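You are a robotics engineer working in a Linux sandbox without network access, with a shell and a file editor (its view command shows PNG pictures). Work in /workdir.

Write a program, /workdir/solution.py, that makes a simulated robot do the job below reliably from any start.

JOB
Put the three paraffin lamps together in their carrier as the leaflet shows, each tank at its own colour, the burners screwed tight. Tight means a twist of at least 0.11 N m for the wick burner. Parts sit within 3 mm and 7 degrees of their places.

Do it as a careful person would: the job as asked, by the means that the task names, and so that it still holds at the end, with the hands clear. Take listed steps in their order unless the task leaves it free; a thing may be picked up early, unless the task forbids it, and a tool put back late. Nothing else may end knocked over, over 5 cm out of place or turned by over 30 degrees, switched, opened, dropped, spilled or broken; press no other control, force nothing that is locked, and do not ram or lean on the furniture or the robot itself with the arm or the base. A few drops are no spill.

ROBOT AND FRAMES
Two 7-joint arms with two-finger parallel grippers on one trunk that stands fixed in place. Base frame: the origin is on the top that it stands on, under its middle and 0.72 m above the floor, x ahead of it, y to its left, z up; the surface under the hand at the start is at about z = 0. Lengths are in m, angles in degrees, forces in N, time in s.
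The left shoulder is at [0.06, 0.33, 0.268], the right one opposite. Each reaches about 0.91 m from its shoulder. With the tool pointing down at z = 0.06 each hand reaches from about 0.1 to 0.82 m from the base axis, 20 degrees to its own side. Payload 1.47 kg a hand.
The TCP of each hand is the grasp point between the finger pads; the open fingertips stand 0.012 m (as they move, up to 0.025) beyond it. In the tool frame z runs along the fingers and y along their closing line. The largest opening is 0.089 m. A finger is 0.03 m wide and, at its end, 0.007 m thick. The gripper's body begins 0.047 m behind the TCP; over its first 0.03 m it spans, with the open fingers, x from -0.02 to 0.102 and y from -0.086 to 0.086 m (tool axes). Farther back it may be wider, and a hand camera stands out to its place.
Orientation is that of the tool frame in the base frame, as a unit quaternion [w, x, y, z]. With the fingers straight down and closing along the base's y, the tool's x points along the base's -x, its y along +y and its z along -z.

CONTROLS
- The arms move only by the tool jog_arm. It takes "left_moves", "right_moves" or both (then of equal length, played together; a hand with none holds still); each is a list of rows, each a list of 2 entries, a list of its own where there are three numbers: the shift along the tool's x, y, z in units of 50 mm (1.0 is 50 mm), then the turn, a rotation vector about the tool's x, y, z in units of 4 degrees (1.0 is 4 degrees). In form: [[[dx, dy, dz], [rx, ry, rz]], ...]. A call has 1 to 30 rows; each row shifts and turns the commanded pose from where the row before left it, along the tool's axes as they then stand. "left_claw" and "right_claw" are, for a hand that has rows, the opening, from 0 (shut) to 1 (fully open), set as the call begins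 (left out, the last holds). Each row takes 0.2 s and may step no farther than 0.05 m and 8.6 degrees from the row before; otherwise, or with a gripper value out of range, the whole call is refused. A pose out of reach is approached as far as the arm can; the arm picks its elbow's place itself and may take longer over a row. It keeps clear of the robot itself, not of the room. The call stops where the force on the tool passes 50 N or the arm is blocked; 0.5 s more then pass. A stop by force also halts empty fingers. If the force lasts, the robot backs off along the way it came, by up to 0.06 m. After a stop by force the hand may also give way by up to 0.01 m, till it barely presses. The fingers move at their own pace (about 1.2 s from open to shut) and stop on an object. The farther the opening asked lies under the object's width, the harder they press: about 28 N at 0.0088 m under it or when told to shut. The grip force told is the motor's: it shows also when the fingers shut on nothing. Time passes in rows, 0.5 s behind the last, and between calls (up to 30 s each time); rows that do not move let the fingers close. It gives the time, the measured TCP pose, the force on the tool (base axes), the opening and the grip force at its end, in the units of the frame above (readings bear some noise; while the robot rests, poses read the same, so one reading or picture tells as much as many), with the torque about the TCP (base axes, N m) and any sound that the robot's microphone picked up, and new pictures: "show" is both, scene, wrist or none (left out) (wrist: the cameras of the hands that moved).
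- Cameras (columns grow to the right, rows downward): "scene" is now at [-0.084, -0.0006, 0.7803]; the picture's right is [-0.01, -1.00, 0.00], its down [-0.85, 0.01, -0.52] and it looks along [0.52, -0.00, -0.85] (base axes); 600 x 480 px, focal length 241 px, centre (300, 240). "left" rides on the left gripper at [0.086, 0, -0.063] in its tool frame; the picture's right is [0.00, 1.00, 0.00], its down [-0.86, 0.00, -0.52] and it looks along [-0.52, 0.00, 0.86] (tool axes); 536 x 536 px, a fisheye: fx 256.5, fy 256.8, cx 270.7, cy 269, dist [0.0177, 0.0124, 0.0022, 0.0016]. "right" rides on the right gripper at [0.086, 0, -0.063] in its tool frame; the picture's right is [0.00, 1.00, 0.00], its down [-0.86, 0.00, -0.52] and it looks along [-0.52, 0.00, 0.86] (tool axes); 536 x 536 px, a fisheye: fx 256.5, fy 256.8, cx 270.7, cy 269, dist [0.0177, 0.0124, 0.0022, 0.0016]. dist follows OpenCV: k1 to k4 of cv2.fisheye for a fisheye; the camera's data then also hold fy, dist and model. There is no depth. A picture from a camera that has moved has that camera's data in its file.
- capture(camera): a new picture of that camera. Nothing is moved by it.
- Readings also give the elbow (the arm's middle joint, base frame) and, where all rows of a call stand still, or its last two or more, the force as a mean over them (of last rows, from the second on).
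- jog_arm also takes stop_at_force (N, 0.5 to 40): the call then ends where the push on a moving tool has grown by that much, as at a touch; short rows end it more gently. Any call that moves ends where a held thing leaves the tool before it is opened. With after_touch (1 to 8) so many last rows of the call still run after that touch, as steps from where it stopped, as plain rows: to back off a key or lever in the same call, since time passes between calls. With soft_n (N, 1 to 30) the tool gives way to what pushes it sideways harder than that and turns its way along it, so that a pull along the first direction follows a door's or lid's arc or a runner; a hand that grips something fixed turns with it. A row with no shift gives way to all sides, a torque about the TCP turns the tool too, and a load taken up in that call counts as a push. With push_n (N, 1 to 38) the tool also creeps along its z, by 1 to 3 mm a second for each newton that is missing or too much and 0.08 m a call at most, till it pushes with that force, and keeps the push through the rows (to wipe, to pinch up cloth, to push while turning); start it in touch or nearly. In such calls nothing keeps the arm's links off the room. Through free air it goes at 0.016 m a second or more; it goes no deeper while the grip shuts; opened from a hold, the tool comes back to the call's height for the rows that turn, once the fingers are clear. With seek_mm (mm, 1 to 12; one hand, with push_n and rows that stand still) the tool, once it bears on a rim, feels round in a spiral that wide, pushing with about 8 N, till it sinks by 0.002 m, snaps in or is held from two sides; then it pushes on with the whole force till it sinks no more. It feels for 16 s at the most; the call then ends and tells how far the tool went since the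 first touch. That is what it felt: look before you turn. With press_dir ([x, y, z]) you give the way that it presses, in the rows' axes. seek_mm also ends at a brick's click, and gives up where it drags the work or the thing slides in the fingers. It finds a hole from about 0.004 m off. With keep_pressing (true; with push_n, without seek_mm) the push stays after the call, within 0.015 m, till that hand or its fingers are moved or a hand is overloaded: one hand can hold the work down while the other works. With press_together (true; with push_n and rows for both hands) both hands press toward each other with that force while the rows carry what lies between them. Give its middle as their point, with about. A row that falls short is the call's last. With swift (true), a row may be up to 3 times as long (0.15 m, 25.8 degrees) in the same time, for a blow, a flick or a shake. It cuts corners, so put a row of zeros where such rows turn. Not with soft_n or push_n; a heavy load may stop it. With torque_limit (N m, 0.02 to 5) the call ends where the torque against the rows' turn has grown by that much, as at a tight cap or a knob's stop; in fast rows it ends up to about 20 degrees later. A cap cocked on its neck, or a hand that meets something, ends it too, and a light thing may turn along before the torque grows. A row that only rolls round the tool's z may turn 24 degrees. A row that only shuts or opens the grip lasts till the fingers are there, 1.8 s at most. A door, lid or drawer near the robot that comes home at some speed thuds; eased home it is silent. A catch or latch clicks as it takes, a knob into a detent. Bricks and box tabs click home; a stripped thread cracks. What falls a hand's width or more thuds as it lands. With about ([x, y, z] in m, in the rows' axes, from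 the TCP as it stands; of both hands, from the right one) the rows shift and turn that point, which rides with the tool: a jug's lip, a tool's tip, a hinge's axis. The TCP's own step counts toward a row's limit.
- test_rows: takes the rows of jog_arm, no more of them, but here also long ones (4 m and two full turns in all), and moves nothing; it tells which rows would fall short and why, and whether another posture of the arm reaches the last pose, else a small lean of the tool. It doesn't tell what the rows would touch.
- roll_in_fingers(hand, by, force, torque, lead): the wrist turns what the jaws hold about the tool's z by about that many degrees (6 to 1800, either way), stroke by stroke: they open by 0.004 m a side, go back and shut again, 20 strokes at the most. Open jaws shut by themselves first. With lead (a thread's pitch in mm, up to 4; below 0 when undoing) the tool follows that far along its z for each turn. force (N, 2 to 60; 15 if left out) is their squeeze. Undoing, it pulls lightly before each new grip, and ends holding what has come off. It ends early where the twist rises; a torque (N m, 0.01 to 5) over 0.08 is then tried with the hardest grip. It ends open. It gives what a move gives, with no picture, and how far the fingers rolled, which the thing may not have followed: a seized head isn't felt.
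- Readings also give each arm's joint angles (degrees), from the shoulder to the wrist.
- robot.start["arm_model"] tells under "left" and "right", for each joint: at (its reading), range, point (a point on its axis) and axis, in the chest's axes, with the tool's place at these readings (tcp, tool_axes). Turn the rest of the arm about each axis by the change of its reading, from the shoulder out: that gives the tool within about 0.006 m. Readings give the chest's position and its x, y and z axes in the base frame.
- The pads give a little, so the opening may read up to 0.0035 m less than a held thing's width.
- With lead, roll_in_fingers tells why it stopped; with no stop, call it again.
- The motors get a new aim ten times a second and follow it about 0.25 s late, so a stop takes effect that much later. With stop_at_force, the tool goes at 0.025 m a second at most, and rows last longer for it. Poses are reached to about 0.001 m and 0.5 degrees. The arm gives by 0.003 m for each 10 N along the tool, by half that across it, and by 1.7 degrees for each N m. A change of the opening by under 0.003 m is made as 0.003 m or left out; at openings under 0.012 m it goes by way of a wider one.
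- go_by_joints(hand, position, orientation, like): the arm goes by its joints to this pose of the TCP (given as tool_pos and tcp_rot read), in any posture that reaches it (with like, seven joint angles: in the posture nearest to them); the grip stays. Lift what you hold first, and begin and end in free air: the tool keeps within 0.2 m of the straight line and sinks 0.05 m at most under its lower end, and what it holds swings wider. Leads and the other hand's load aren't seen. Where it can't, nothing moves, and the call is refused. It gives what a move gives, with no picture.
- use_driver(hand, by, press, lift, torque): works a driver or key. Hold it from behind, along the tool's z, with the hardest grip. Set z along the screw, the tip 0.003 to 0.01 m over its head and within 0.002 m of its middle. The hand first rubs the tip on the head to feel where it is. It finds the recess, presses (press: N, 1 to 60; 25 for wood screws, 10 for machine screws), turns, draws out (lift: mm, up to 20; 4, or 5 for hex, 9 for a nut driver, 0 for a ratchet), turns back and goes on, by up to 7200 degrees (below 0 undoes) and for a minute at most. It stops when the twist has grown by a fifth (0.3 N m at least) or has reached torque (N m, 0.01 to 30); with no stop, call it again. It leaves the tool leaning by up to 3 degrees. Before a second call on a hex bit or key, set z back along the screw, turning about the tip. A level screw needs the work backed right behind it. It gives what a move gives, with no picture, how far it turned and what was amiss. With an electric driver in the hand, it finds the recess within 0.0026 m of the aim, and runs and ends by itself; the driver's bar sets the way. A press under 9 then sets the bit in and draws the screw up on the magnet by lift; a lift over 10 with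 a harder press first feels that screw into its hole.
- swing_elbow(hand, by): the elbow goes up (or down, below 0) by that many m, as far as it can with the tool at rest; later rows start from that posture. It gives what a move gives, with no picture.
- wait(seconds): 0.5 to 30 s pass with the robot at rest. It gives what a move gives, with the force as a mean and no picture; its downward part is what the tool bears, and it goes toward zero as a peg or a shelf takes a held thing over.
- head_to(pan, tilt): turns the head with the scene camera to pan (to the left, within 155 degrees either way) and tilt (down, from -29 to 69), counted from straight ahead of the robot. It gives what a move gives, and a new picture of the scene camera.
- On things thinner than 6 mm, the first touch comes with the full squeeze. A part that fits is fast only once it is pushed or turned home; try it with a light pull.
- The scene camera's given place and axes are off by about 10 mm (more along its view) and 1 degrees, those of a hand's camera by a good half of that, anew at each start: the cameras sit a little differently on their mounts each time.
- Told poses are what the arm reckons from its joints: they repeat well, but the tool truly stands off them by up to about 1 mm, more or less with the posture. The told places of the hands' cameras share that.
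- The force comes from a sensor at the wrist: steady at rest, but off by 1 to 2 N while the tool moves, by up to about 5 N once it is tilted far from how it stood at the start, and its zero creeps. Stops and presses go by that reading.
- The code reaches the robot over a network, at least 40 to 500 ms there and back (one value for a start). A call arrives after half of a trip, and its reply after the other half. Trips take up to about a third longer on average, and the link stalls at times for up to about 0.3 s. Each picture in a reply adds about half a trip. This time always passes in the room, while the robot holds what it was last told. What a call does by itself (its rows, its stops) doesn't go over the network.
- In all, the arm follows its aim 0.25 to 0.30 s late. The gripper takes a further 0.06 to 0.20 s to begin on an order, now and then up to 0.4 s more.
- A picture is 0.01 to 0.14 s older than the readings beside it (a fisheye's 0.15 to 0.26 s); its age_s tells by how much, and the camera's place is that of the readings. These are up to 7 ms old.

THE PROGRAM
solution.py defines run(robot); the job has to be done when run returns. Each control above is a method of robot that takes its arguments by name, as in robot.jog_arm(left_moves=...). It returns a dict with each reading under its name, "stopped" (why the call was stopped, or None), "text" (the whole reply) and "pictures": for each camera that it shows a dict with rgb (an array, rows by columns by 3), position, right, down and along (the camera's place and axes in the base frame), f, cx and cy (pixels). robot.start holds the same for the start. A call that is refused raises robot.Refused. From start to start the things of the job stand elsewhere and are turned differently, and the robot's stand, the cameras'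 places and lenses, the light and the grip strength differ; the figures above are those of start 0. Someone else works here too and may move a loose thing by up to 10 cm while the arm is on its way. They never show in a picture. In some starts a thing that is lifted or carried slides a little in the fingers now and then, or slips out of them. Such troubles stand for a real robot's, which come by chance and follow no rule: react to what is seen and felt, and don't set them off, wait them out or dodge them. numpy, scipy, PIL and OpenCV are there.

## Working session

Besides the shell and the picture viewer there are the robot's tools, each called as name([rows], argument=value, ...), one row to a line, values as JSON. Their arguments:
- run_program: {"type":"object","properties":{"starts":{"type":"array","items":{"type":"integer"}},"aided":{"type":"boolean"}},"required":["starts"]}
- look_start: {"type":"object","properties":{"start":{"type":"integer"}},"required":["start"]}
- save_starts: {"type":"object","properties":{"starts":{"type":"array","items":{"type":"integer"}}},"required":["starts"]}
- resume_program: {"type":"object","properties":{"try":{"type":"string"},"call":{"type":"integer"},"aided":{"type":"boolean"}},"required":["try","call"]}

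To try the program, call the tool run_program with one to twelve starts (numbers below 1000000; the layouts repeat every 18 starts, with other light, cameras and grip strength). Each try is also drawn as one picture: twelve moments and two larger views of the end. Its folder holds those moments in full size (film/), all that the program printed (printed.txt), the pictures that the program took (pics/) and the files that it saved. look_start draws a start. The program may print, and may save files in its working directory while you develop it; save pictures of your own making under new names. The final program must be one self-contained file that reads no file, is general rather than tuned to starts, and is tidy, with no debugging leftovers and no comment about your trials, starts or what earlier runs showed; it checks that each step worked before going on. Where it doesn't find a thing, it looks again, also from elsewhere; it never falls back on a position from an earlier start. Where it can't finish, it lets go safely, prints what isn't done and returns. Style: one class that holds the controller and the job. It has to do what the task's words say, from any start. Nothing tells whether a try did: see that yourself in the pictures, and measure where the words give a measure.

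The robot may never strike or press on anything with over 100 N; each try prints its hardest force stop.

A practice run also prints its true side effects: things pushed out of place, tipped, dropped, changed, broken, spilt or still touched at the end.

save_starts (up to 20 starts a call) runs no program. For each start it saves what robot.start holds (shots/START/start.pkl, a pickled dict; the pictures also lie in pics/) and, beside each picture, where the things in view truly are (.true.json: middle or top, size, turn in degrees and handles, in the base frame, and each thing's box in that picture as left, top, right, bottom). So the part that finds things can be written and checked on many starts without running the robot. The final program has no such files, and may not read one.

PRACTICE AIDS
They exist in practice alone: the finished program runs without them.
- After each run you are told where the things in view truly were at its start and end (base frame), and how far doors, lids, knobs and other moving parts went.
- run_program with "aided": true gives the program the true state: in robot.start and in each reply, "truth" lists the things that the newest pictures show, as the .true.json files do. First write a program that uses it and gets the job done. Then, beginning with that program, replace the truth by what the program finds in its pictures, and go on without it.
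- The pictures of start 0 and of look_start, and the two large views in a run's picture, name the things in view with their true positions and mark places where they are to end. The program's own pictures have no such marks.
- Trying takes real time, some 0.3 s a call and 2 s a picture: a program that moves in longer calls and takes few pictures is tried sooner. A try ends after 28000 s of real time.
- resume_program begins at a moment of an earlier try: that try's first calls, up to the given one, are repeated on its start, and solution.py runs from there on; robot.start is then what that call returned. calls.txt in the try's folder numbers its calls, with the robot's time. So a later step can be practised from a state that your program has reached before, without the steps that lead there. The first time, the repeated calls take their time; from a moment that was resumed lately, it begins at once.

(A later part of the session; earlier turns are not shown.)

View /workdir/runs/003_start0/film.png

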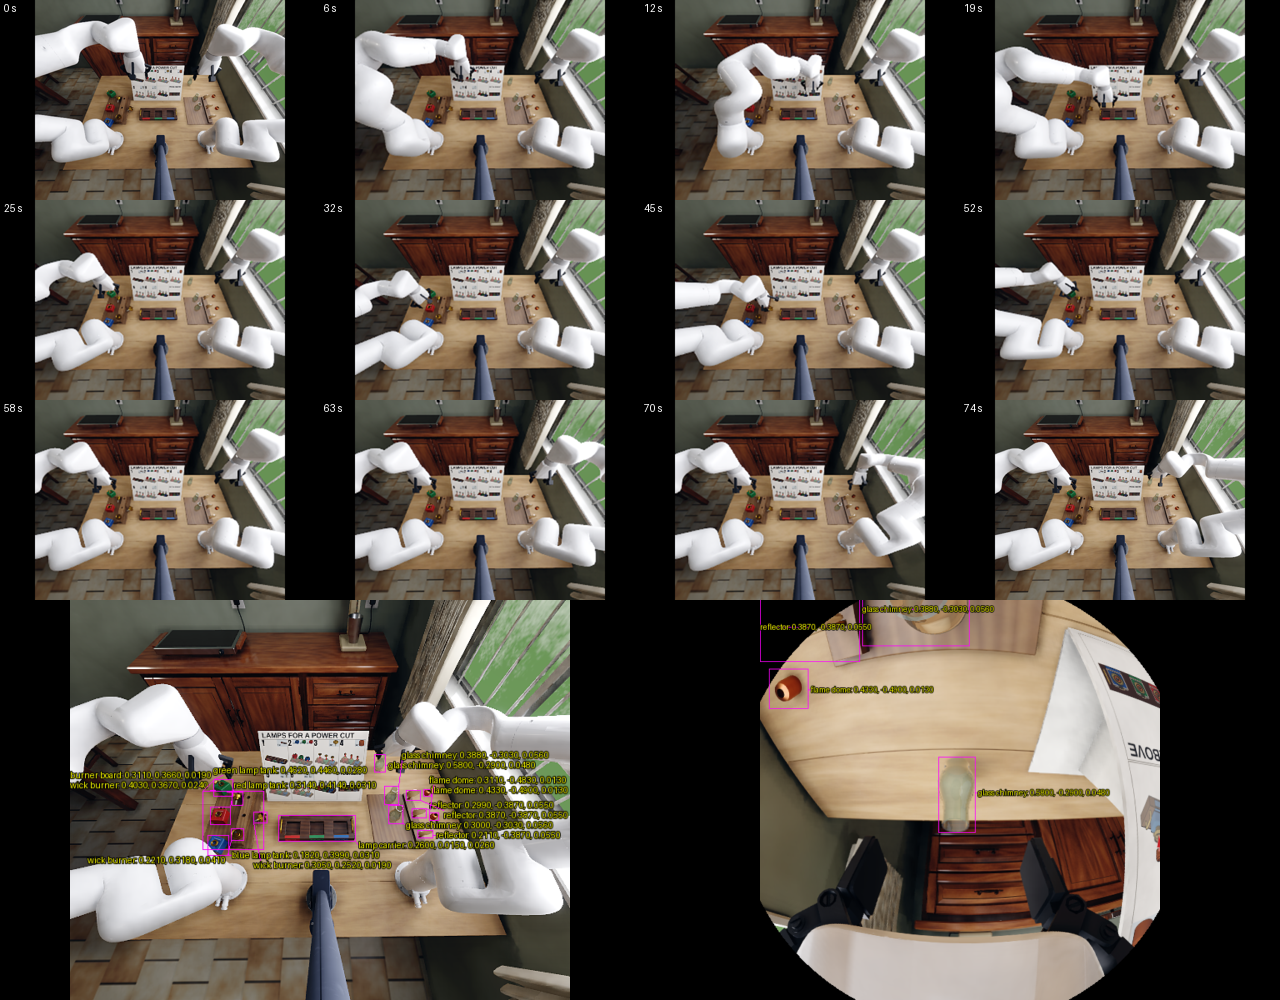

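```bash
cd /workdir; cat > dev/sheet.py <<'E'
import sys,cv2,numpy as np,pickle,glob,os
# sheet.py out cols scale crop(x0,y0,x1,y1|-) rot(0/1) files...
out,cols,s,crop,rot=sys.argv[1],int(sys.argv[2]),float(sys.argv[3]),sys.argv[4],int(sys.argv[5])
ims=[]
for f in sys.argv[6:]:
    im=pickle.load(open(f,'rb'))['pic']['rgb'][:,:,::-1] if f.endswith('pkl') else cv2.imread(f)
    if crop!='-':
        x0,y0,x1,y1=map(int,crop.split(',')); im=im[y0:y1,x0:x1]
    if rot: im=im[::-1,::-1]
    im=cv2.resize(np.ascontiguousarray(im),None,fx=s,fy=s,interpolation=cv2.INTER_CUBIC if s>1 else cv2.INTER_AREA)
    cv2.putText(im,os.path.basename(f)[:-4],(4,14),0,0.5,(0,255,255),1)
    ims.append(im)
H=max(i.shape[0] for i in ims);W=max(i.shape[1] for i in ims)
ims=[cv2.copyMakeBorder(i,0,H-i.shape[0],0,W-i.shape[1],0) for i in ims]
while len(ims)%cols: ims.append(ims[0]*0)
cv2.imwrite(out,np.vstack([np.hstack(ims[i:i+cols]) for i in range(0,len(ims),cols)]))
E
cd runs/003_start0; python3 ../../dev/sheet.py ../../view/a.png 2 2 60,60,480,400 1 s000* s002* s003* s005*;  python3 ../../dev/sheet.py ../../view/b.png 2 3 130,140,410,380 1 s008* s009* s010* s011*; python3 ../../dev/sheet.py ../../view/c.png 3 3 170,170,370,370 1 s012* s013* s014* s015* s016* s017*
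```

```text
(no output)
```

View /workdir/view/a.png

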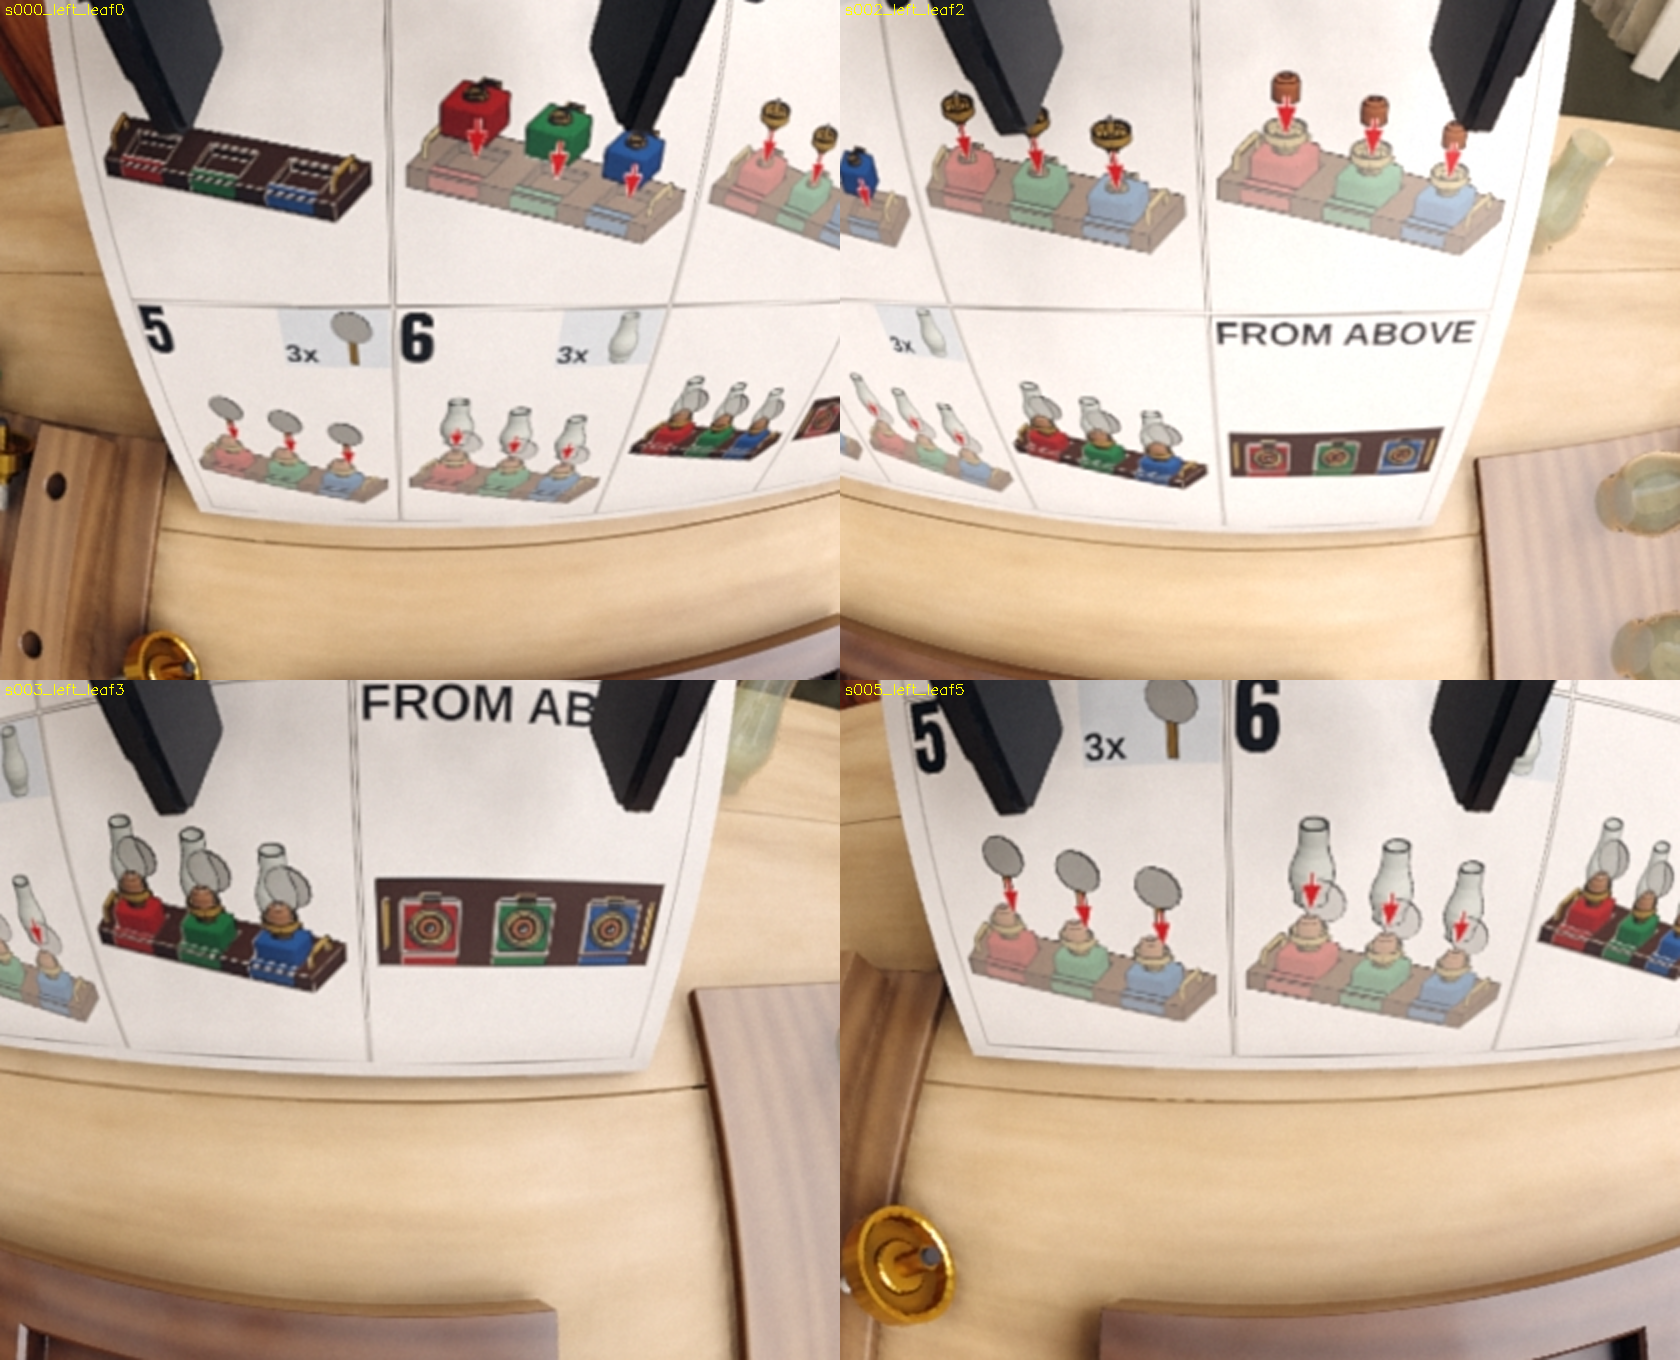

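View /workdir/view/b.png

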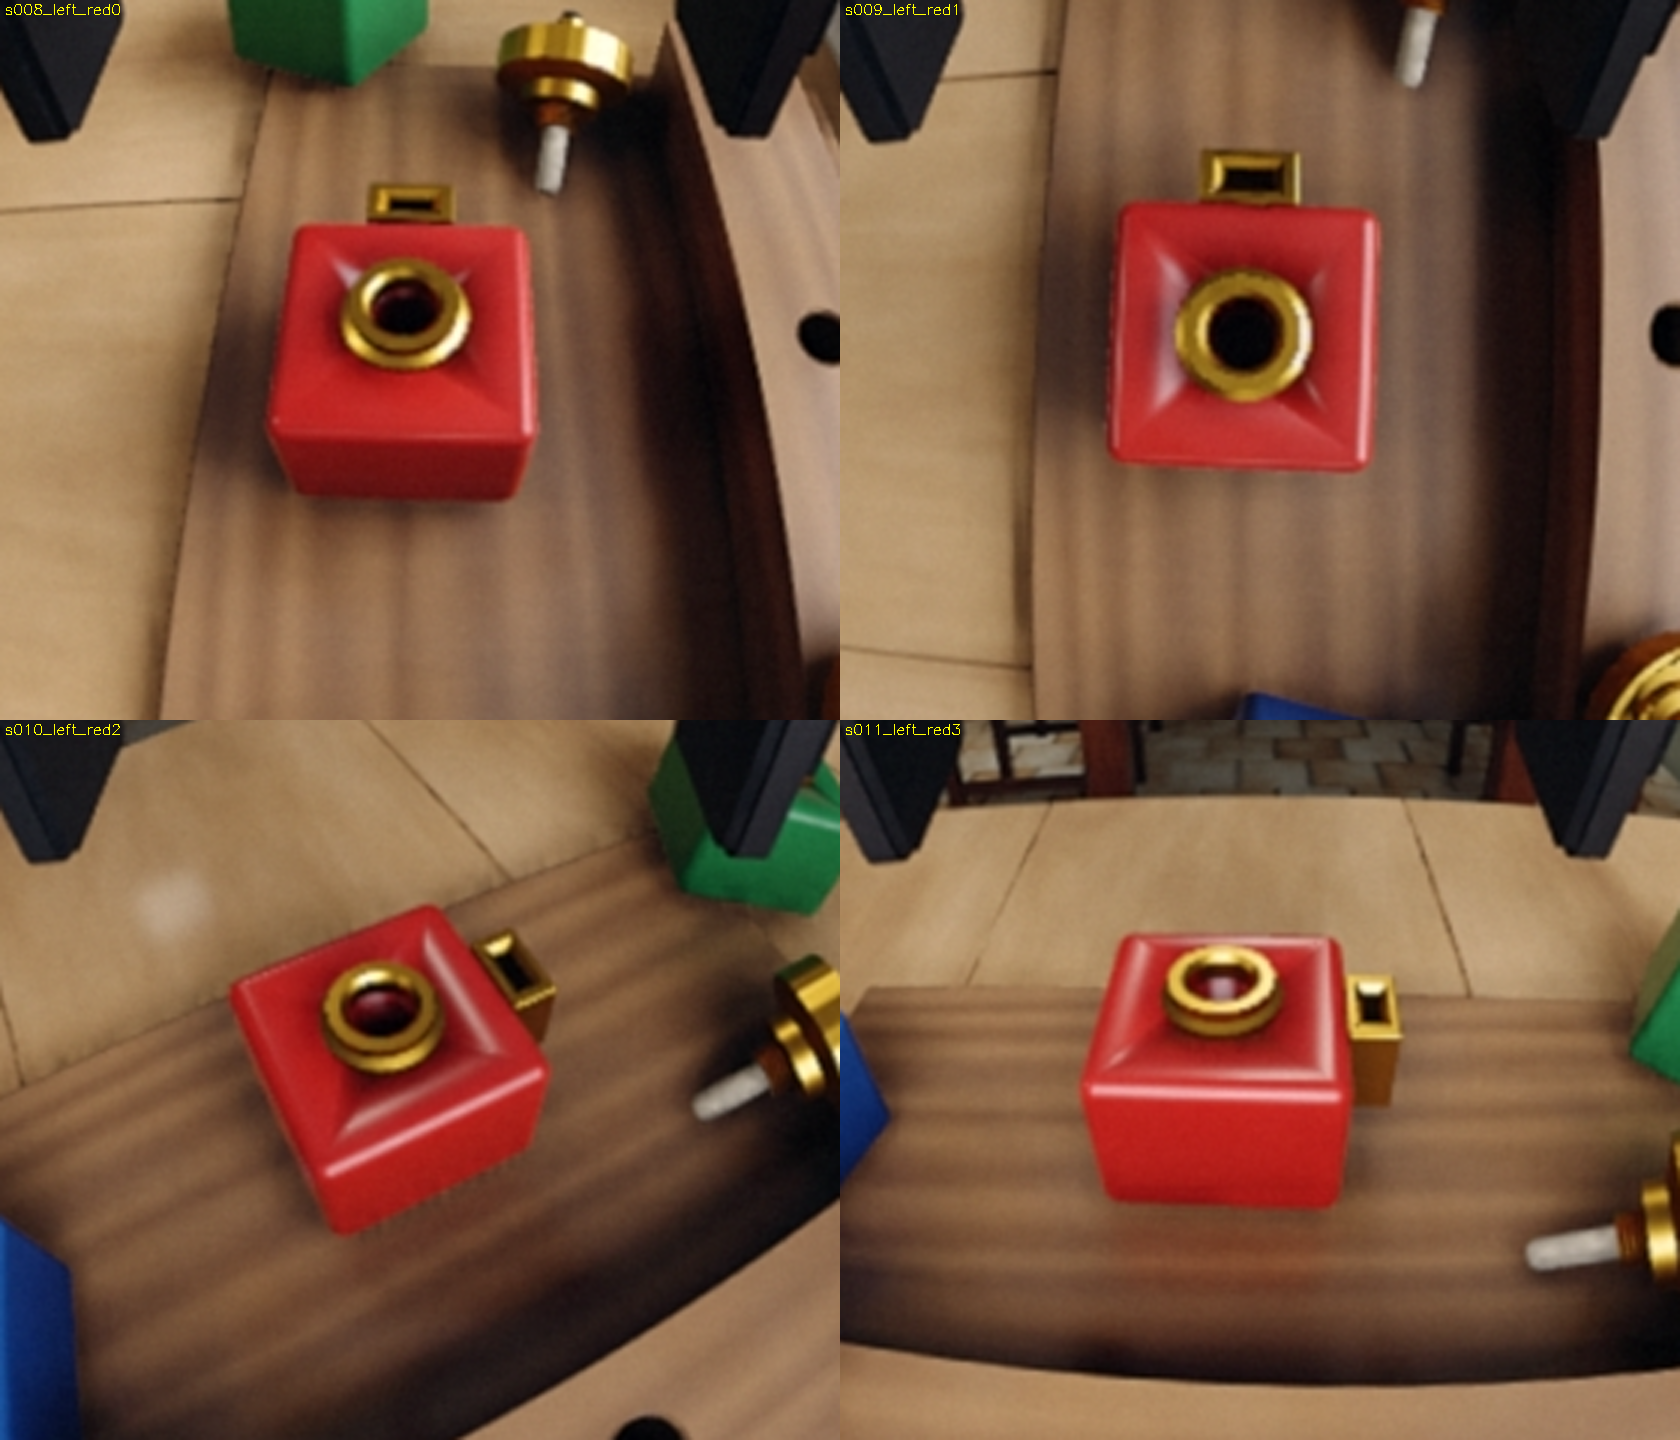

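View /workdir/view/c.png

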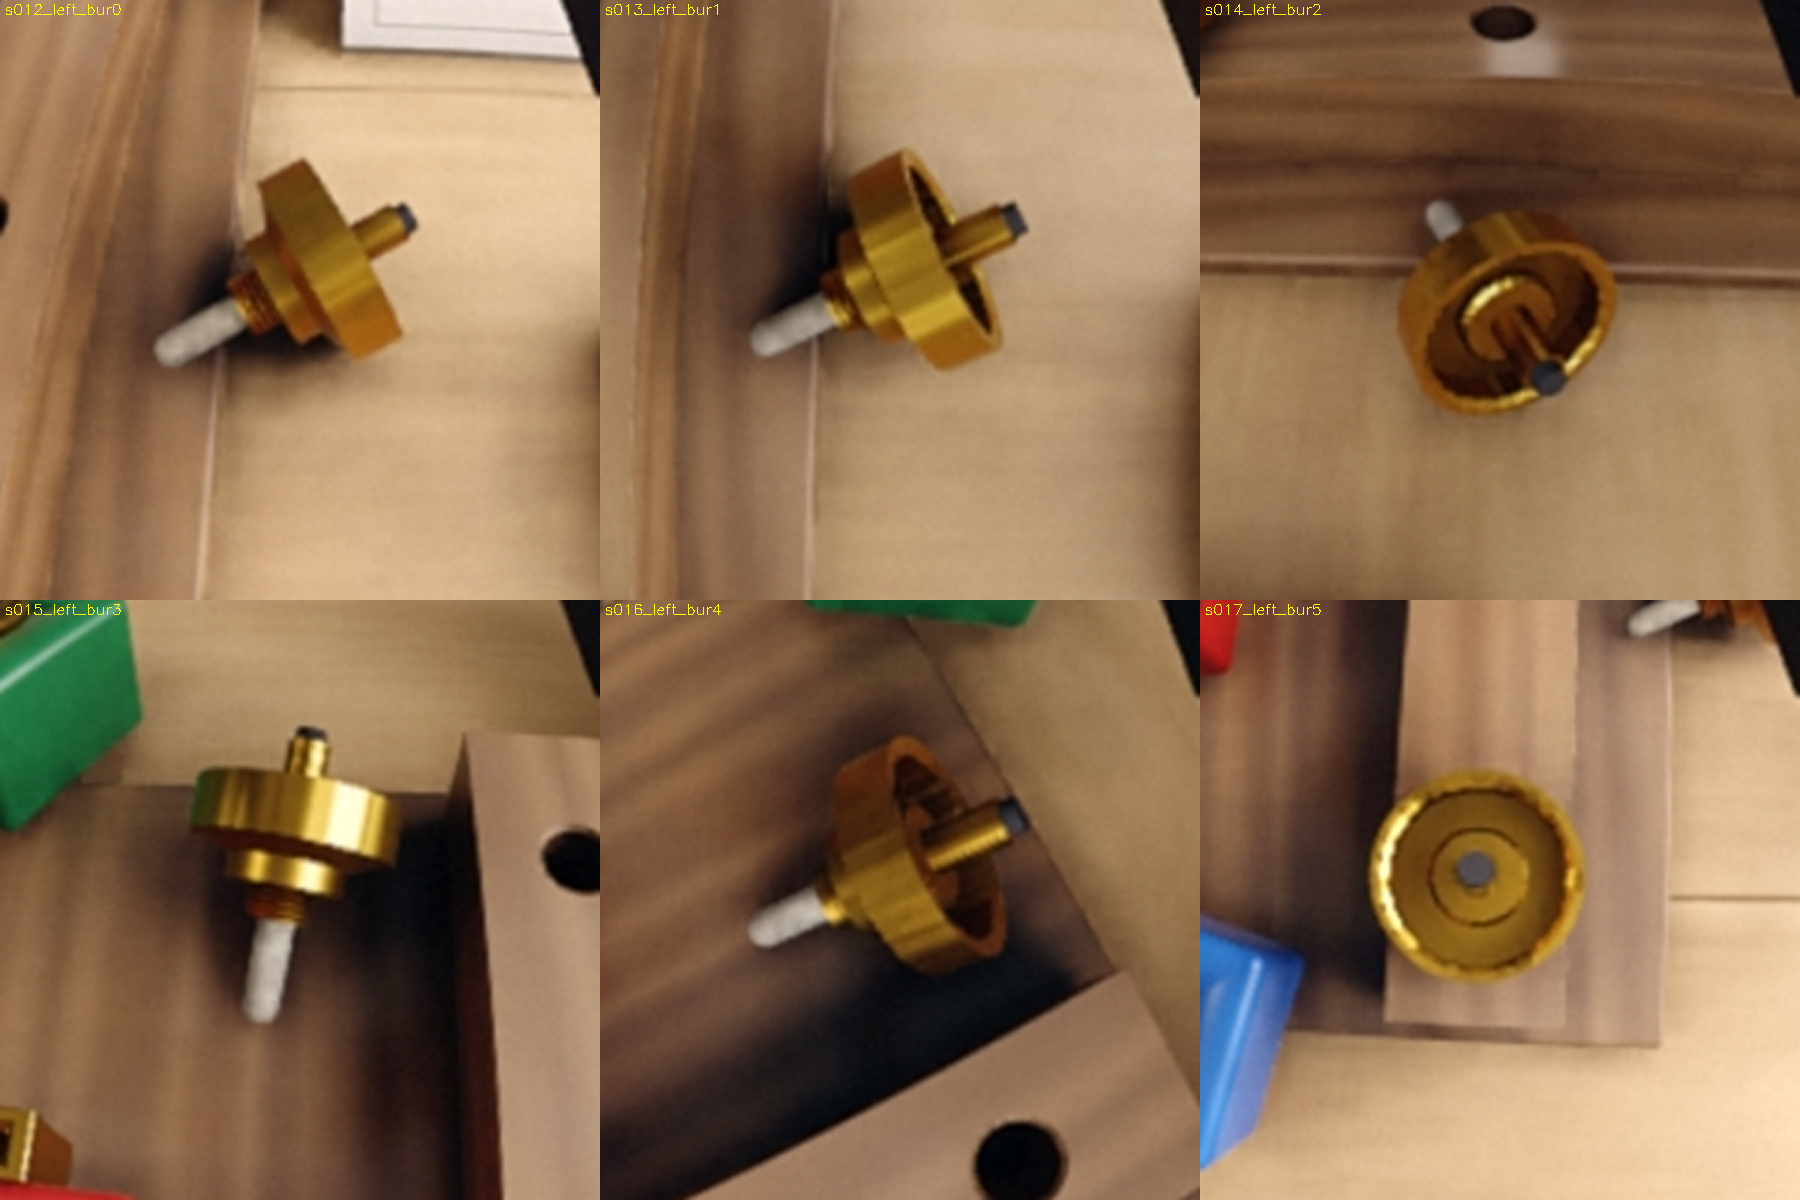

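```bash
cd /workdir/runs/003_start0; python3 ../../dev/sheet.py ../../view/a.png 3 1.6 70,70,470,440 1 s018* s019* s020* s021* s022* s023*;  python3 ../../dev/sheet.py ../../view/b.png 2 1.7 - 1 s006* s007*
```

```text
(no output)
```

View /workdir/view/a.png

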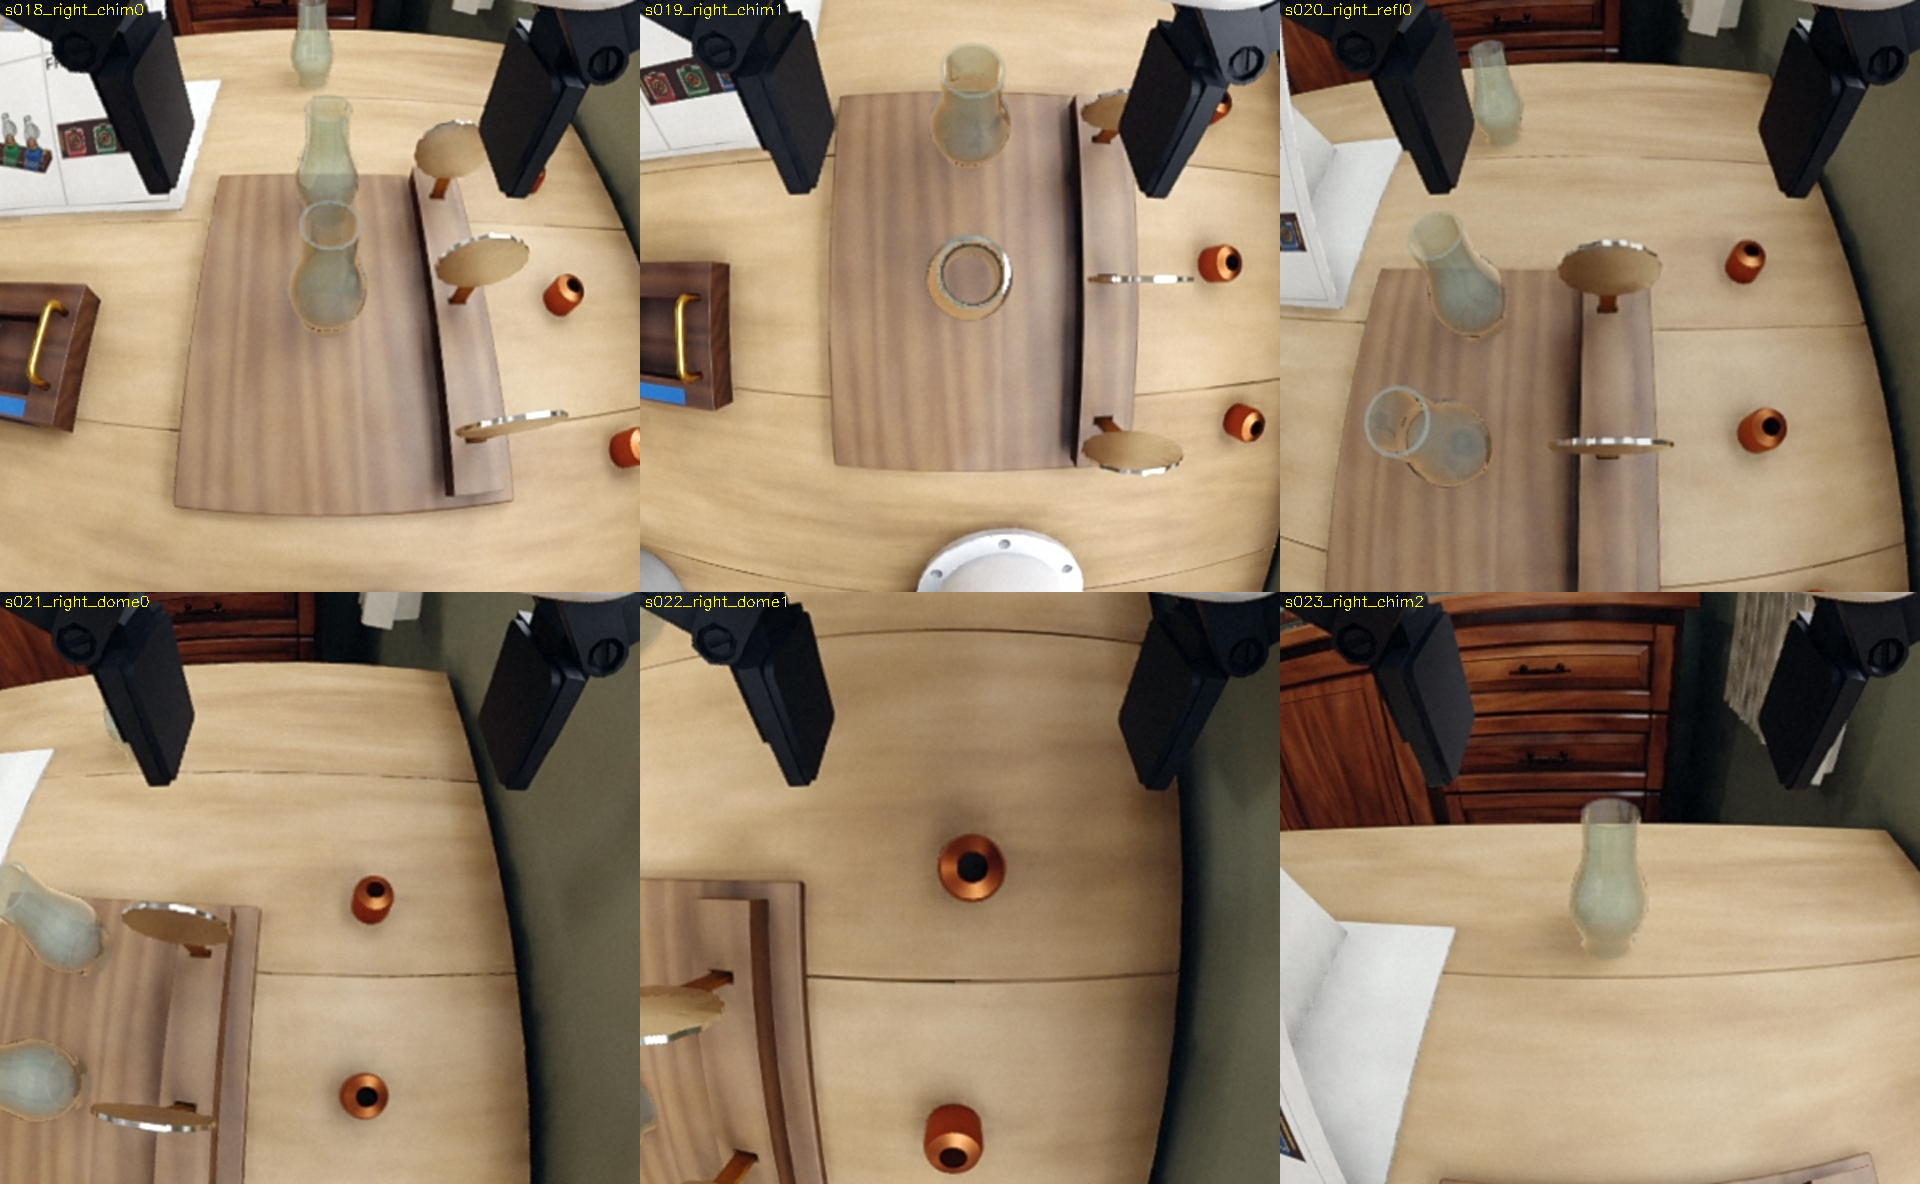

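View /workdir/view/b.png

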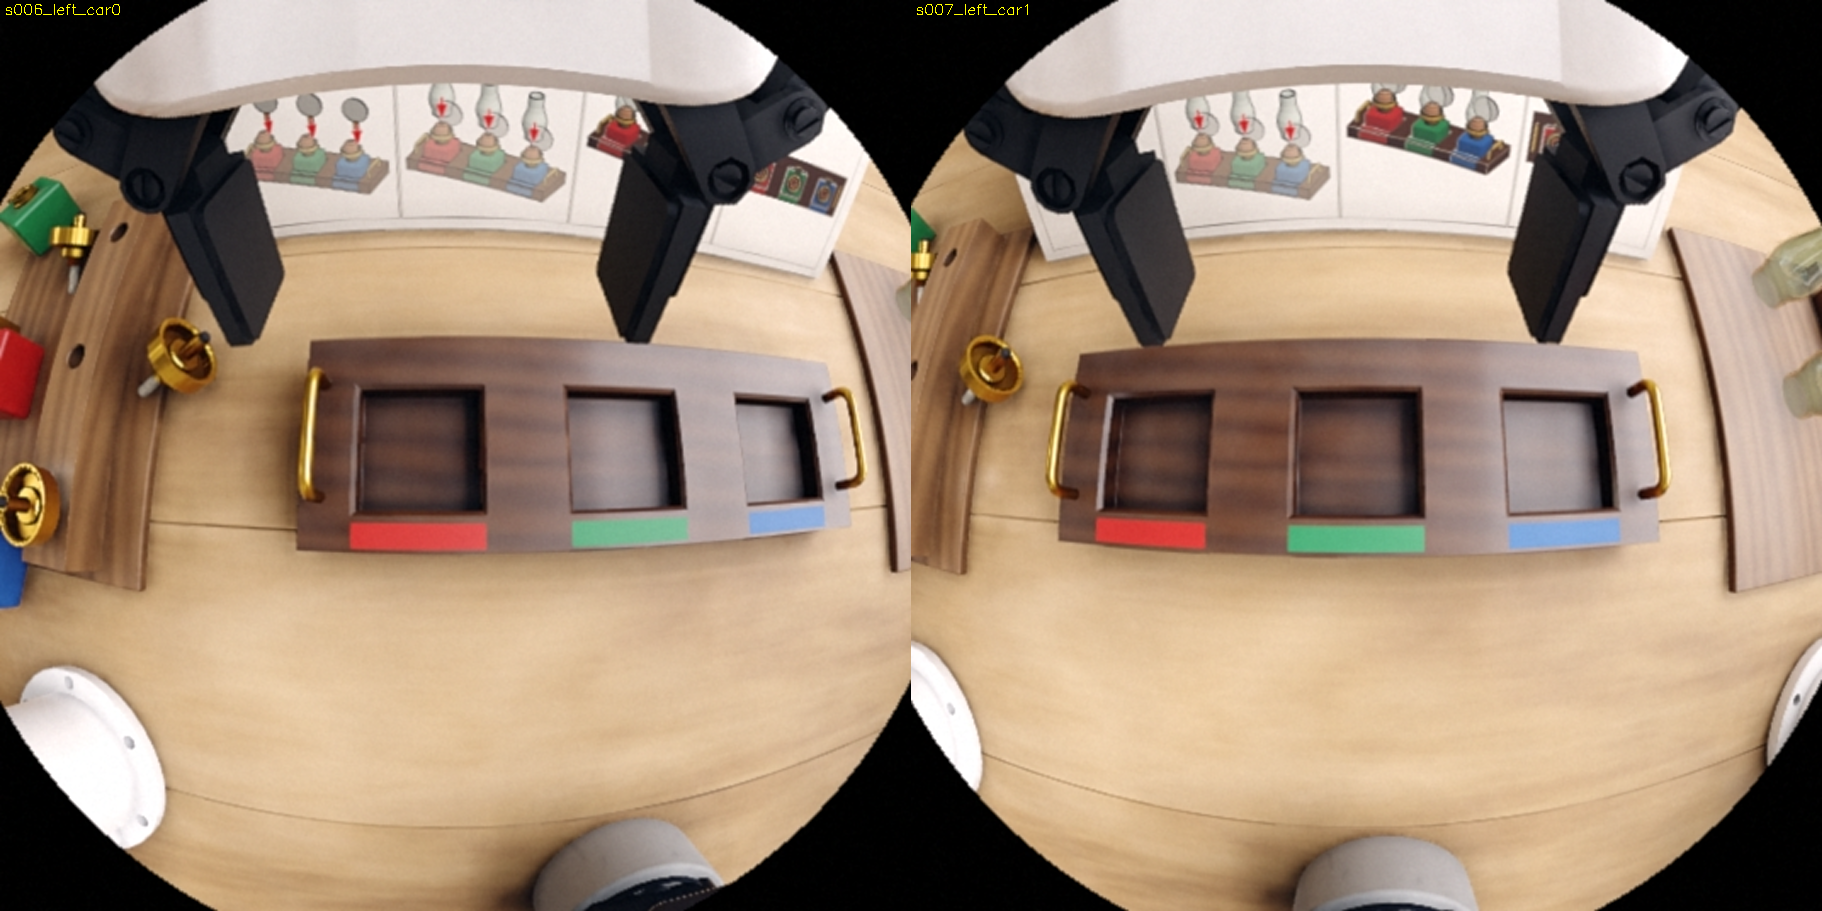

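```bash
cd /workdir; cat > dev/geo.py <<'E'
import numpy as np, cv2, pickle, glob, json
from scipy.spatial.transform import Rotation as Rot
np.set_printoptions(precision=4,suppress=True,linewidth=200)
def q2m(q): return Rot.from_quat([q[1],q[2],q[3],q[0]]).as_matrix()
class Cam:
    def __init__(s,pic,corr=None):
        s.pic=pic; s.rgb=pic['rgb']
        R=np.array([pic['right'],pic['down'],pic['along']],float).T
        u,_,v=np.linalg.svd(R); s.R0=u@v; s.p0=np.array(pic['position'],float)
        s.f=np.array([pic['f'],pic.get('fy',pic['f'])]); s.c=np.array([pic['cx'],pic['cy']]); s.k=pic.get('dist')
        s.set(np.zeros(6) if corr is None else corr)
    def set(s,c):
        s.p=s.p0+s.R0@c[:3]; s.R=s.R0@Rot.from_rotvec(c[3:6]).as_matrix(); return s
    def proj(s,P):
        X=(np.asarray(P,float)-s.p)@s.R
        if s.k is None: return X[...,:2]/X[...,2:]*s.f+s.c
        r=np.hypot(X[...,0],X[...,1]); t=np.arctan2(r,X[...,2]); t2=t*t;k=s.k
        td=t*(1+t2*(k[0]+t2*(k[1]+t2*(k[2]+t2*k[3]))))
        return X[...,:2]*(td/np.maximum(r,1e-12))[...,None]*s.f+s.c
    def ray(s,uv):
        m=(np.asarray(uv,float)-s.c)/s.f
        if s.k is None:
            d=np.concatenate([m,np.ones_like(m[...,:1])],-1); d/=np.linalg.norm(d,axis=-1,keepdims=True); return d@s.R.T
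        td=np.linalg.norm(m,axis=-1); t=td.copy(); k=s.k
        for _ in range(12):
            t2=t*t; t=td/(1+t2*(k[0]+t2*(k[1]+t2*(k[2]+t2*k[3]))))
        d=np.concatenate([m*(np.sin(t)/np.maximum(td,1e-12))[...,None],np.cos(t)[...,None]],-1)
        return d@s.R.T
    def onz(s,uv,z):
        d=s.ray(uv); return s.p+d*((z-s.p[2])/d[...,2])[...,None]
    def plane(s,o,u,v,ur,vr,res):
        a=np.arange(ur[0],ur[1],res); b=np.arange(vr[0],vr[1],res)
        P=np.array(o)+a[None,:,None]*np.array(u,float)+b[:,None,None]*np.array(v,float)
        uv=s.proj(P).astype(np.float32)
        return cv2.remap(s.rgb,uv[...,0],uv[...,1],cv2.INTER_CUBIC)
def tri(cams,uvs):
    A=np.zeros((3,3));b=np.zeros(3)
    for c,uv in zip(cams,uvs):
        d=c.ray(uv); M=np.eye(3)-np.outer(d,d); A+=M;b+=M@c.p
    return np.linalg.solve(A,b)
def load(pat): return [pickle.load(open(f,'rb')) for f in sorted(glob.glob(pat))]
def save(name,rgb): cv2.imwrite('/workdir/view/'+name,np.ascontiguousarray(rgb[:,:,::-1]))
E
cat > dev/ba.py <<'E'
from geo import *
from scipy.optimize import least_squares
def handmask():
    m=np.zeros((536,536),np.uint8); cv2.circle(m,(270,269),270,255,-1); m[420:]=0
    cv2.fillPoly(m,[np.array([[0,400],[100,380],[135,300],[200,340],[200,440],[0,440]]),np.array([[536,400],[440,380],[405,300],[335,340],[335,440],[536,440]])],0)
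    return m
def matches(cams):
    sift=cv2.SIFT_create(contrastThreshold=0.02); F=[]
    for c in cams:
        g=cv2.cvtColor(c.rgb,cv2.COLOR_RGB2GRAY); k,d=sift.detectAndCompute(g,handmask()); F.append((np.array([x.pt for x in k])-0.25,d))
    bf=cv2.BFMatcher(); M=[]
    for i in range(len(cams)):
        for j in range(i):
            if np.linalg.norm(cams[i].p-cams[j].p)<0.03: continue
            for a,b in bf.knnMatch(F[i][1],F[j][1],k=2):
                if a.distance<0.7*b.distance: M.append((i,j,*F[i][0][a.queryIdx],*F[j][0][a.trainIdx]))
    return np.array(M)
def epi(cams,M):
    d1=np.zeros((len(M),3));d2=d1.copy();b=d1.copy()
    for i,c in enumerate(cams):
        m=M[:,0]==i; d1[m]=c.ray(M[m,2:4]); b[m]+=c.p
        m=M[:,1]==i; d2[m]=c.ray(M[m,4:6]); b[m]-=c.p
    n1=np.cross(b,d1);n2=np.cross(b,d2)
    return (n1*d2).sum(1)/np.sqrt((n1**2).sum(1)+(n2**2).sum(1))*256
def calib(cams,intr=False,verbose=True):
    M=matches(cams); M=M[np.abs(epi(cams,M))<8]
    f0=cams[0].f.copy();c0=cams[0].c.copy()
    def fun(x):
        for c in cams:
            c.set(x[:6]*1e-3)
            if intr: c.f=f0+x[6]; c.c=c0+x[7:9]
        return epi(cams,M)
    x=np.zeros(9 if intr else 6)
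    for sc in (2,0.7,0.3):
        r=least_squares(fun,x,loss='cauchy',f_scale=sc); x=r.x
    e=fun(x)
    if verbose: print(len(M),x,'med',np.median(np.abs(e)),'sd',np.sqrt(np.diag(np.linalg.inv(r.jac.T@r.jac)))*0.3)
    return x*1e-3
if __name__=='__main__':
    for h in('left','right'):
        D=load(f'/workdir/runs/003_start0/s*_{h}_*.pkl')
        for d in D[:6]:
            c=Cam(d['pic']); R=q2m(d['last'][h+'_tcp_rot']); p=np.array(d['last'][h+'_tool_pos'])
            print(R.T@(c.p-p),(R.T@c.R)[:,2],d['pic']['age_s'])
        calib([Cam(d['pic']) for d in D]); calib([Cam(d['pic']) for d in D],True)
E
cd dev; python3 ba.py
```

```text
[ 0.0863  0.0002 -0.0633] [-0.5176 -0.0013  0.8556] 0.188
[ 0.0864  0.0001 -0.0634] [-0.5177 -0.0008  0.8555] 0.186
[ 0.0865  0.0004 -0.0635] [-0.5174 -0.0027  0.8557] 0.183
[ 0.0865  0.0002 -0.0635] [-0.5176 -0.0012  0.8556] 0.198
[ 0.0856 -0.0004 -0.0637] [-0.5178  0.0012  0.8555] 0.203
[ 0.0862 -0.0003 -0.0633] [-0.5179  0.0024  0.8555] 0.187
1313 [-3.6483 -4.0834  2.0201 -1.4239  5.6117  2.2315] med 0.7128737413525784 sd [0.1272 0.1553 0.1988 0.6408 0.579  0.2478]
1313 [-3.8447 -4.3549  2.2883  0.1568  3.5362  2.3263 -0.0648 -0.7751 -0.6714] med 0.7166016757396 sd [0.1478 0.1745 0.2698 1.1769 2.066  0.2493 0.2371 0.5989 0.3306]
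[ 0.0869 -0.0001 -0.063 ] [-0.5168  0.0001  0.8561] 0.189
[ 0.0865  0.     -0.0628] [-0.519  -0.0002  0.8548] 0.216
[ 0.0872  0.0003 -0.0628] [-0.5172  0.      0.8559] 0.212
[ 0.087   0.0001 -0.0628] [-0.5177 -0.0009  0.8556] 0.189
[ 0.0868  0.0002 -0.0626] [-0.5189 -0.0008  0.8548] 0.186
[ 0.0871  0.0002 -0.0628] [-0.5189  0.0018  0.8548] 0.192
102 [38.6697  1.0915 -0.4972  0.0207  1.9204  0.7147] med 0.5120209880797675 sd [15.1598  0.8609  0.5138  3.0876  1.845   1.9139]
102 [36.5953  0.6209 -1.7494 -2.8321 -9.7864  2.2707  0.5509 -4.1522  0.4933] med 0.4476824125483924 sd [18.2906  1.4912  1.9357  5.8777 10.2741  2.6565  1.2868  3.7219  1.3577]
```

```bash
cd /workdir; cat > dev/kin.py <<'E'
import numpy as np
from scipy.spatial.transform import Rotation as Rot
class Arm:
    def __init__(s,model,chest):
        s.at=np.radians(model['at']); s.lim=np.radians(model['range'])
        s.pt=np.array(model['point'])+chest; s.ax=np.array(model['axis']); s.ax/=np.linalg.norm(s.ax,axis=1)[:,None]
        s.tcp=np.array(model['tcp'])+chest; s.R=np.array(model['tool_axes']).T
        s.K=np.array([np.cross(np.eye(3),a) for a in s.ax])
    def fk(s,q):
        q=np.atleast_2d(q); d=q-s.at; n=len(q)
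        R=np.tile(np.eye(3),(n,1,1)); t=np.zeros((n,3)); P=np.zeros((n,7,3)); A=P.copy()
        for j in range(7):
            P[:,j]=R@s.pt[j]+t; A[:,j]=R@s.ax[j]
            Rj=np.eye(3)+np.sin(d[:,j])[:,None,None]*s.K[j]+(1-np.cos(d[:,j]))[:,None,None]*(s.K[j]@s.K[j])
            R=R@Rj; t=P[:,j]-R@s.pt[j]
        return R@s.tcp+t,R@s.R,P,A
    def ik(s,p,R,q,it=30,W=None):
        q=np.atleast_2d(q).astype(float).copy(); W=np.ones(7) if W is None else W
        for _ in range(it):
            x,Q,P,A=s.fk(q)
            e=np.concatenate([p-x,Rot.from_matrix(R@Q.transpose(0,2,1)).as_rotvec()*0.3],1)
            J=np.concatenate([np.cross(A,x[:,None]-P),A*0.3],2)*W[None,:,None]
            dq=(J@np.linalg.solve(J.transpose(0,2,1)@J+1e-4*np.eye(6),e[...,None]))[...,0]*W
            q+=dq*np.minimum(1,0.4/np.maximum(np.abs(dq).max(1),1e-9))[:,None]
            q=np.clip(q,s.lim[:,0],s.lim[:,1])
        return q,np.linalg.norm(e,axis=1)
E
cd dev; python3 - <<'E'
from geo import *; from kin import *
st=pickle.load(open('../shots/0/start.pkl','rb'))
for h in('left','right'):
    arm=Arm(st['arm_model'][h],np.array(st['chest position']))
    D=load(f'/workdir/runs/003_start0/s*_{h}_*.pkl'); prev=None
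    for d in D:
        L=d['last']; q=np.radians(L[h+'_joint angles']); x,R,P,A=arm.fk(q)
        msg=''
        if prev is not None:
            qq=prev[0]; x0,R0,_,_=arm.fk(qq); rv=Rot.from_matrix(R0[0].T@R[0]).as_rotvec()
            for t in np.linspace(0,1,21)[1:]: qq,_=arm.ik(x0[0]+(x[0]-x0[0])*t,R0[0]@Rot.from_rotvec(rv*t).as_matrix(),qq,3)
            msg=np.degrees(qq[0]).round(0)
        print(h,(x[0]-L[h+'_tool_pos'])*1e3,np.degrees(q),msg,P[0,3].round(3))
        prev=(q,)
E
```

```text
left [0.3438 0.7832 0.0286] [  57.7    0.   -31.   117.9    0.    62.1 -153.3]  [0.107 0.306 0.561]
left [0.2117 0.167  0.3171] [  60.1   13.2  -24.3  102.7    6.    65.3 -146.1] [  62.   13.  -26.  103.    7.   65. -146.] [0.135 0.242 0.542]
left [0.5715 0.8519 0.6349] [  63.5   26.   -23.5   85.5   10.6   70.7 -141.4] [  62.   26.  -21.   86.    9.   71. -141.] [0.155 0.186 0.51 ]
left [-0.3788  0.1341 -0.1665] [  69.2   24.2  -23.2  103.4   11.4   54.7 -138.9] [  68.   24.  -22.  103.   11.   55. -139.] [0.138 0.184 0.515]
left [ 0.3177  0.1372 -0.0337] [  66.1   12.3  -25.2  119.9    7.    49.1 -143.2] [  68.   12.  -27.  120.    8.   49. -144.] [0.125 0.24  0.544]
left [-0.1325  0.5587 -0.1086] [  59.1   -1.1  -29.5  135.1   -0.6   45.8 -150. ] [  61.   -1.  -31.  135.   -1.   46. -150.] [0.103 0.309 0.562]
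left [-0.3014  0.4329 -0.0303] [  69.1  -10.1  -30.4  143.1    8.8   61.2 -145.6] [  64.  -10.  -25.  143.   10.   61. -146.] [0.082 0.346 0.564]
left [0.6356 0.4522 0.021 ] [  72.8    2.8  -26.   130.7   17.9   62.3 -143.7] [  74.    3.  -27.  131.   18.   62. -144.] [0.1   0.278 0.558]
left [0.382  0.3283 0.1884] [  35.4  -53.1  -55.5  161.5  -46.9   64.9 -161.8] [  27.  -46.  -48.  163.  -39.   59. -168.] [-0.091  0.491  0.468]
left [-0.0154  0.1464  0.0734] [  83.3  -31.9  -91.4  134.2  -32.1   79.6 -164.2] [  84.  -22.  -93.  135.  -25.   75. -171.] [0.094 0.491 0.516]
left [-0.0919  0.3017  0.1689] [  28.3  -46.2  -48.9  162.6  -39.6   59.  -106.5] [  29.  -47.  -49.  163.  -40.   59. -106.] [-0.086  0.454  0.496]
left [-0.1788  0.3658  0.0338] [ 24.  -38.3 -28.8 166.2 -40.3  56.  -64.1] [ 24. -38. -29. 166. -41.  56. -64.] [-0.063  0.412  0.526]
left [0.0653 0.0646 0.2026] [  59.8  -40.   -48.7  166.3  -39.3   50.  -133.7] [  58.  -39.  -46.  167.  -37.   49. -135.] [0.013 0.49  0.515]
left [0.0073 0.3158 0.4849] [ 115.1  -16.5 -103.5  139.3   -9.7   64.6 -158.7] [ 115.  -16. -104.  139.   -9.   65. -159.] [0.146 0.394 0.545]
left [-0.4627  0.0544 -0.3357] [ 42.7 -34.  -30.6 168.6 -24.2  44.3 -55.7] [ 42. -34. -30. 169. -24.  44. -56.] [-0.015  0.435  0.536]
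left [ 0.0365  0.4966 -0.291 ] [  70.   -38.2  -77.4  148.4  -48.8   53.5 -149.6] [  64.  -27.  -72.  150.  -37.   46. -158.] [0.049 0.509 0.505]
left [-0.1578  0.5261  0.2835] [  82.1  -34.1  -98.4  136.3  -23.2   55.8 -117.8] [  82.  -34.  -98.  136.  -23.   56. -118.] [0.088 0.506 0.506]
left [-0.1358 -0.0141 -0.2535] [  66.7  -40.4  -64.3  153.4  -27.2   79.8 -148.7] [  70.  -45.  -67.  153.  -30.   82. -145.] [0.035 0.507 0.506]
right [-0.0918 -0.199  -0.1059] [  54.6  -70.9  -38.8  162.8  -36.5   84.5 -136.1]  [-0.066 -0.564  0.403]
right [-0.0423  0.2458  0.2108] [  85.2  -36.7  -73.8  134.9  -23.8   86.9 -148.7] [  85.  -37.  -74.  135.  -24.   87. -148.] [ 0.097 -0.497  0.512]
right [ 0.0454  0.1056 -0.176 ] [  56.8  -57.5  -56.4  147.6  -45.9   78.3 -150.3] [  56.  -57.  -56.  148.  -45.   78. -151.] [-0.03  -0.548  0.45 ]
right [ 0.0527 -0.0847  0.0556] [  59.9  -49.4  -67.6  136.7  -47.3   75.6 -162.4] [  62.  -53.  -68.  136.  -50.   78. -160.] [-0.003 -0.535  0.474]
right [0.2689 0.1717 0.3546] [ 110.7  -51.1 -113.7  102.6  -45.3   90.9 -165.8] [ 110.  -52. -113.  103.  -46.   91. -165.] [ 0.19  -0.539  0.436]
right [0.0683 0.4561 0.013 ] [  81.9  -34.8  -74.1  140.5  -57.3   42.5 -133.4] [  83.  -36.  -74.  140.  -59.   44. -132.] [ 0.088 -0.491  0.517]
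```

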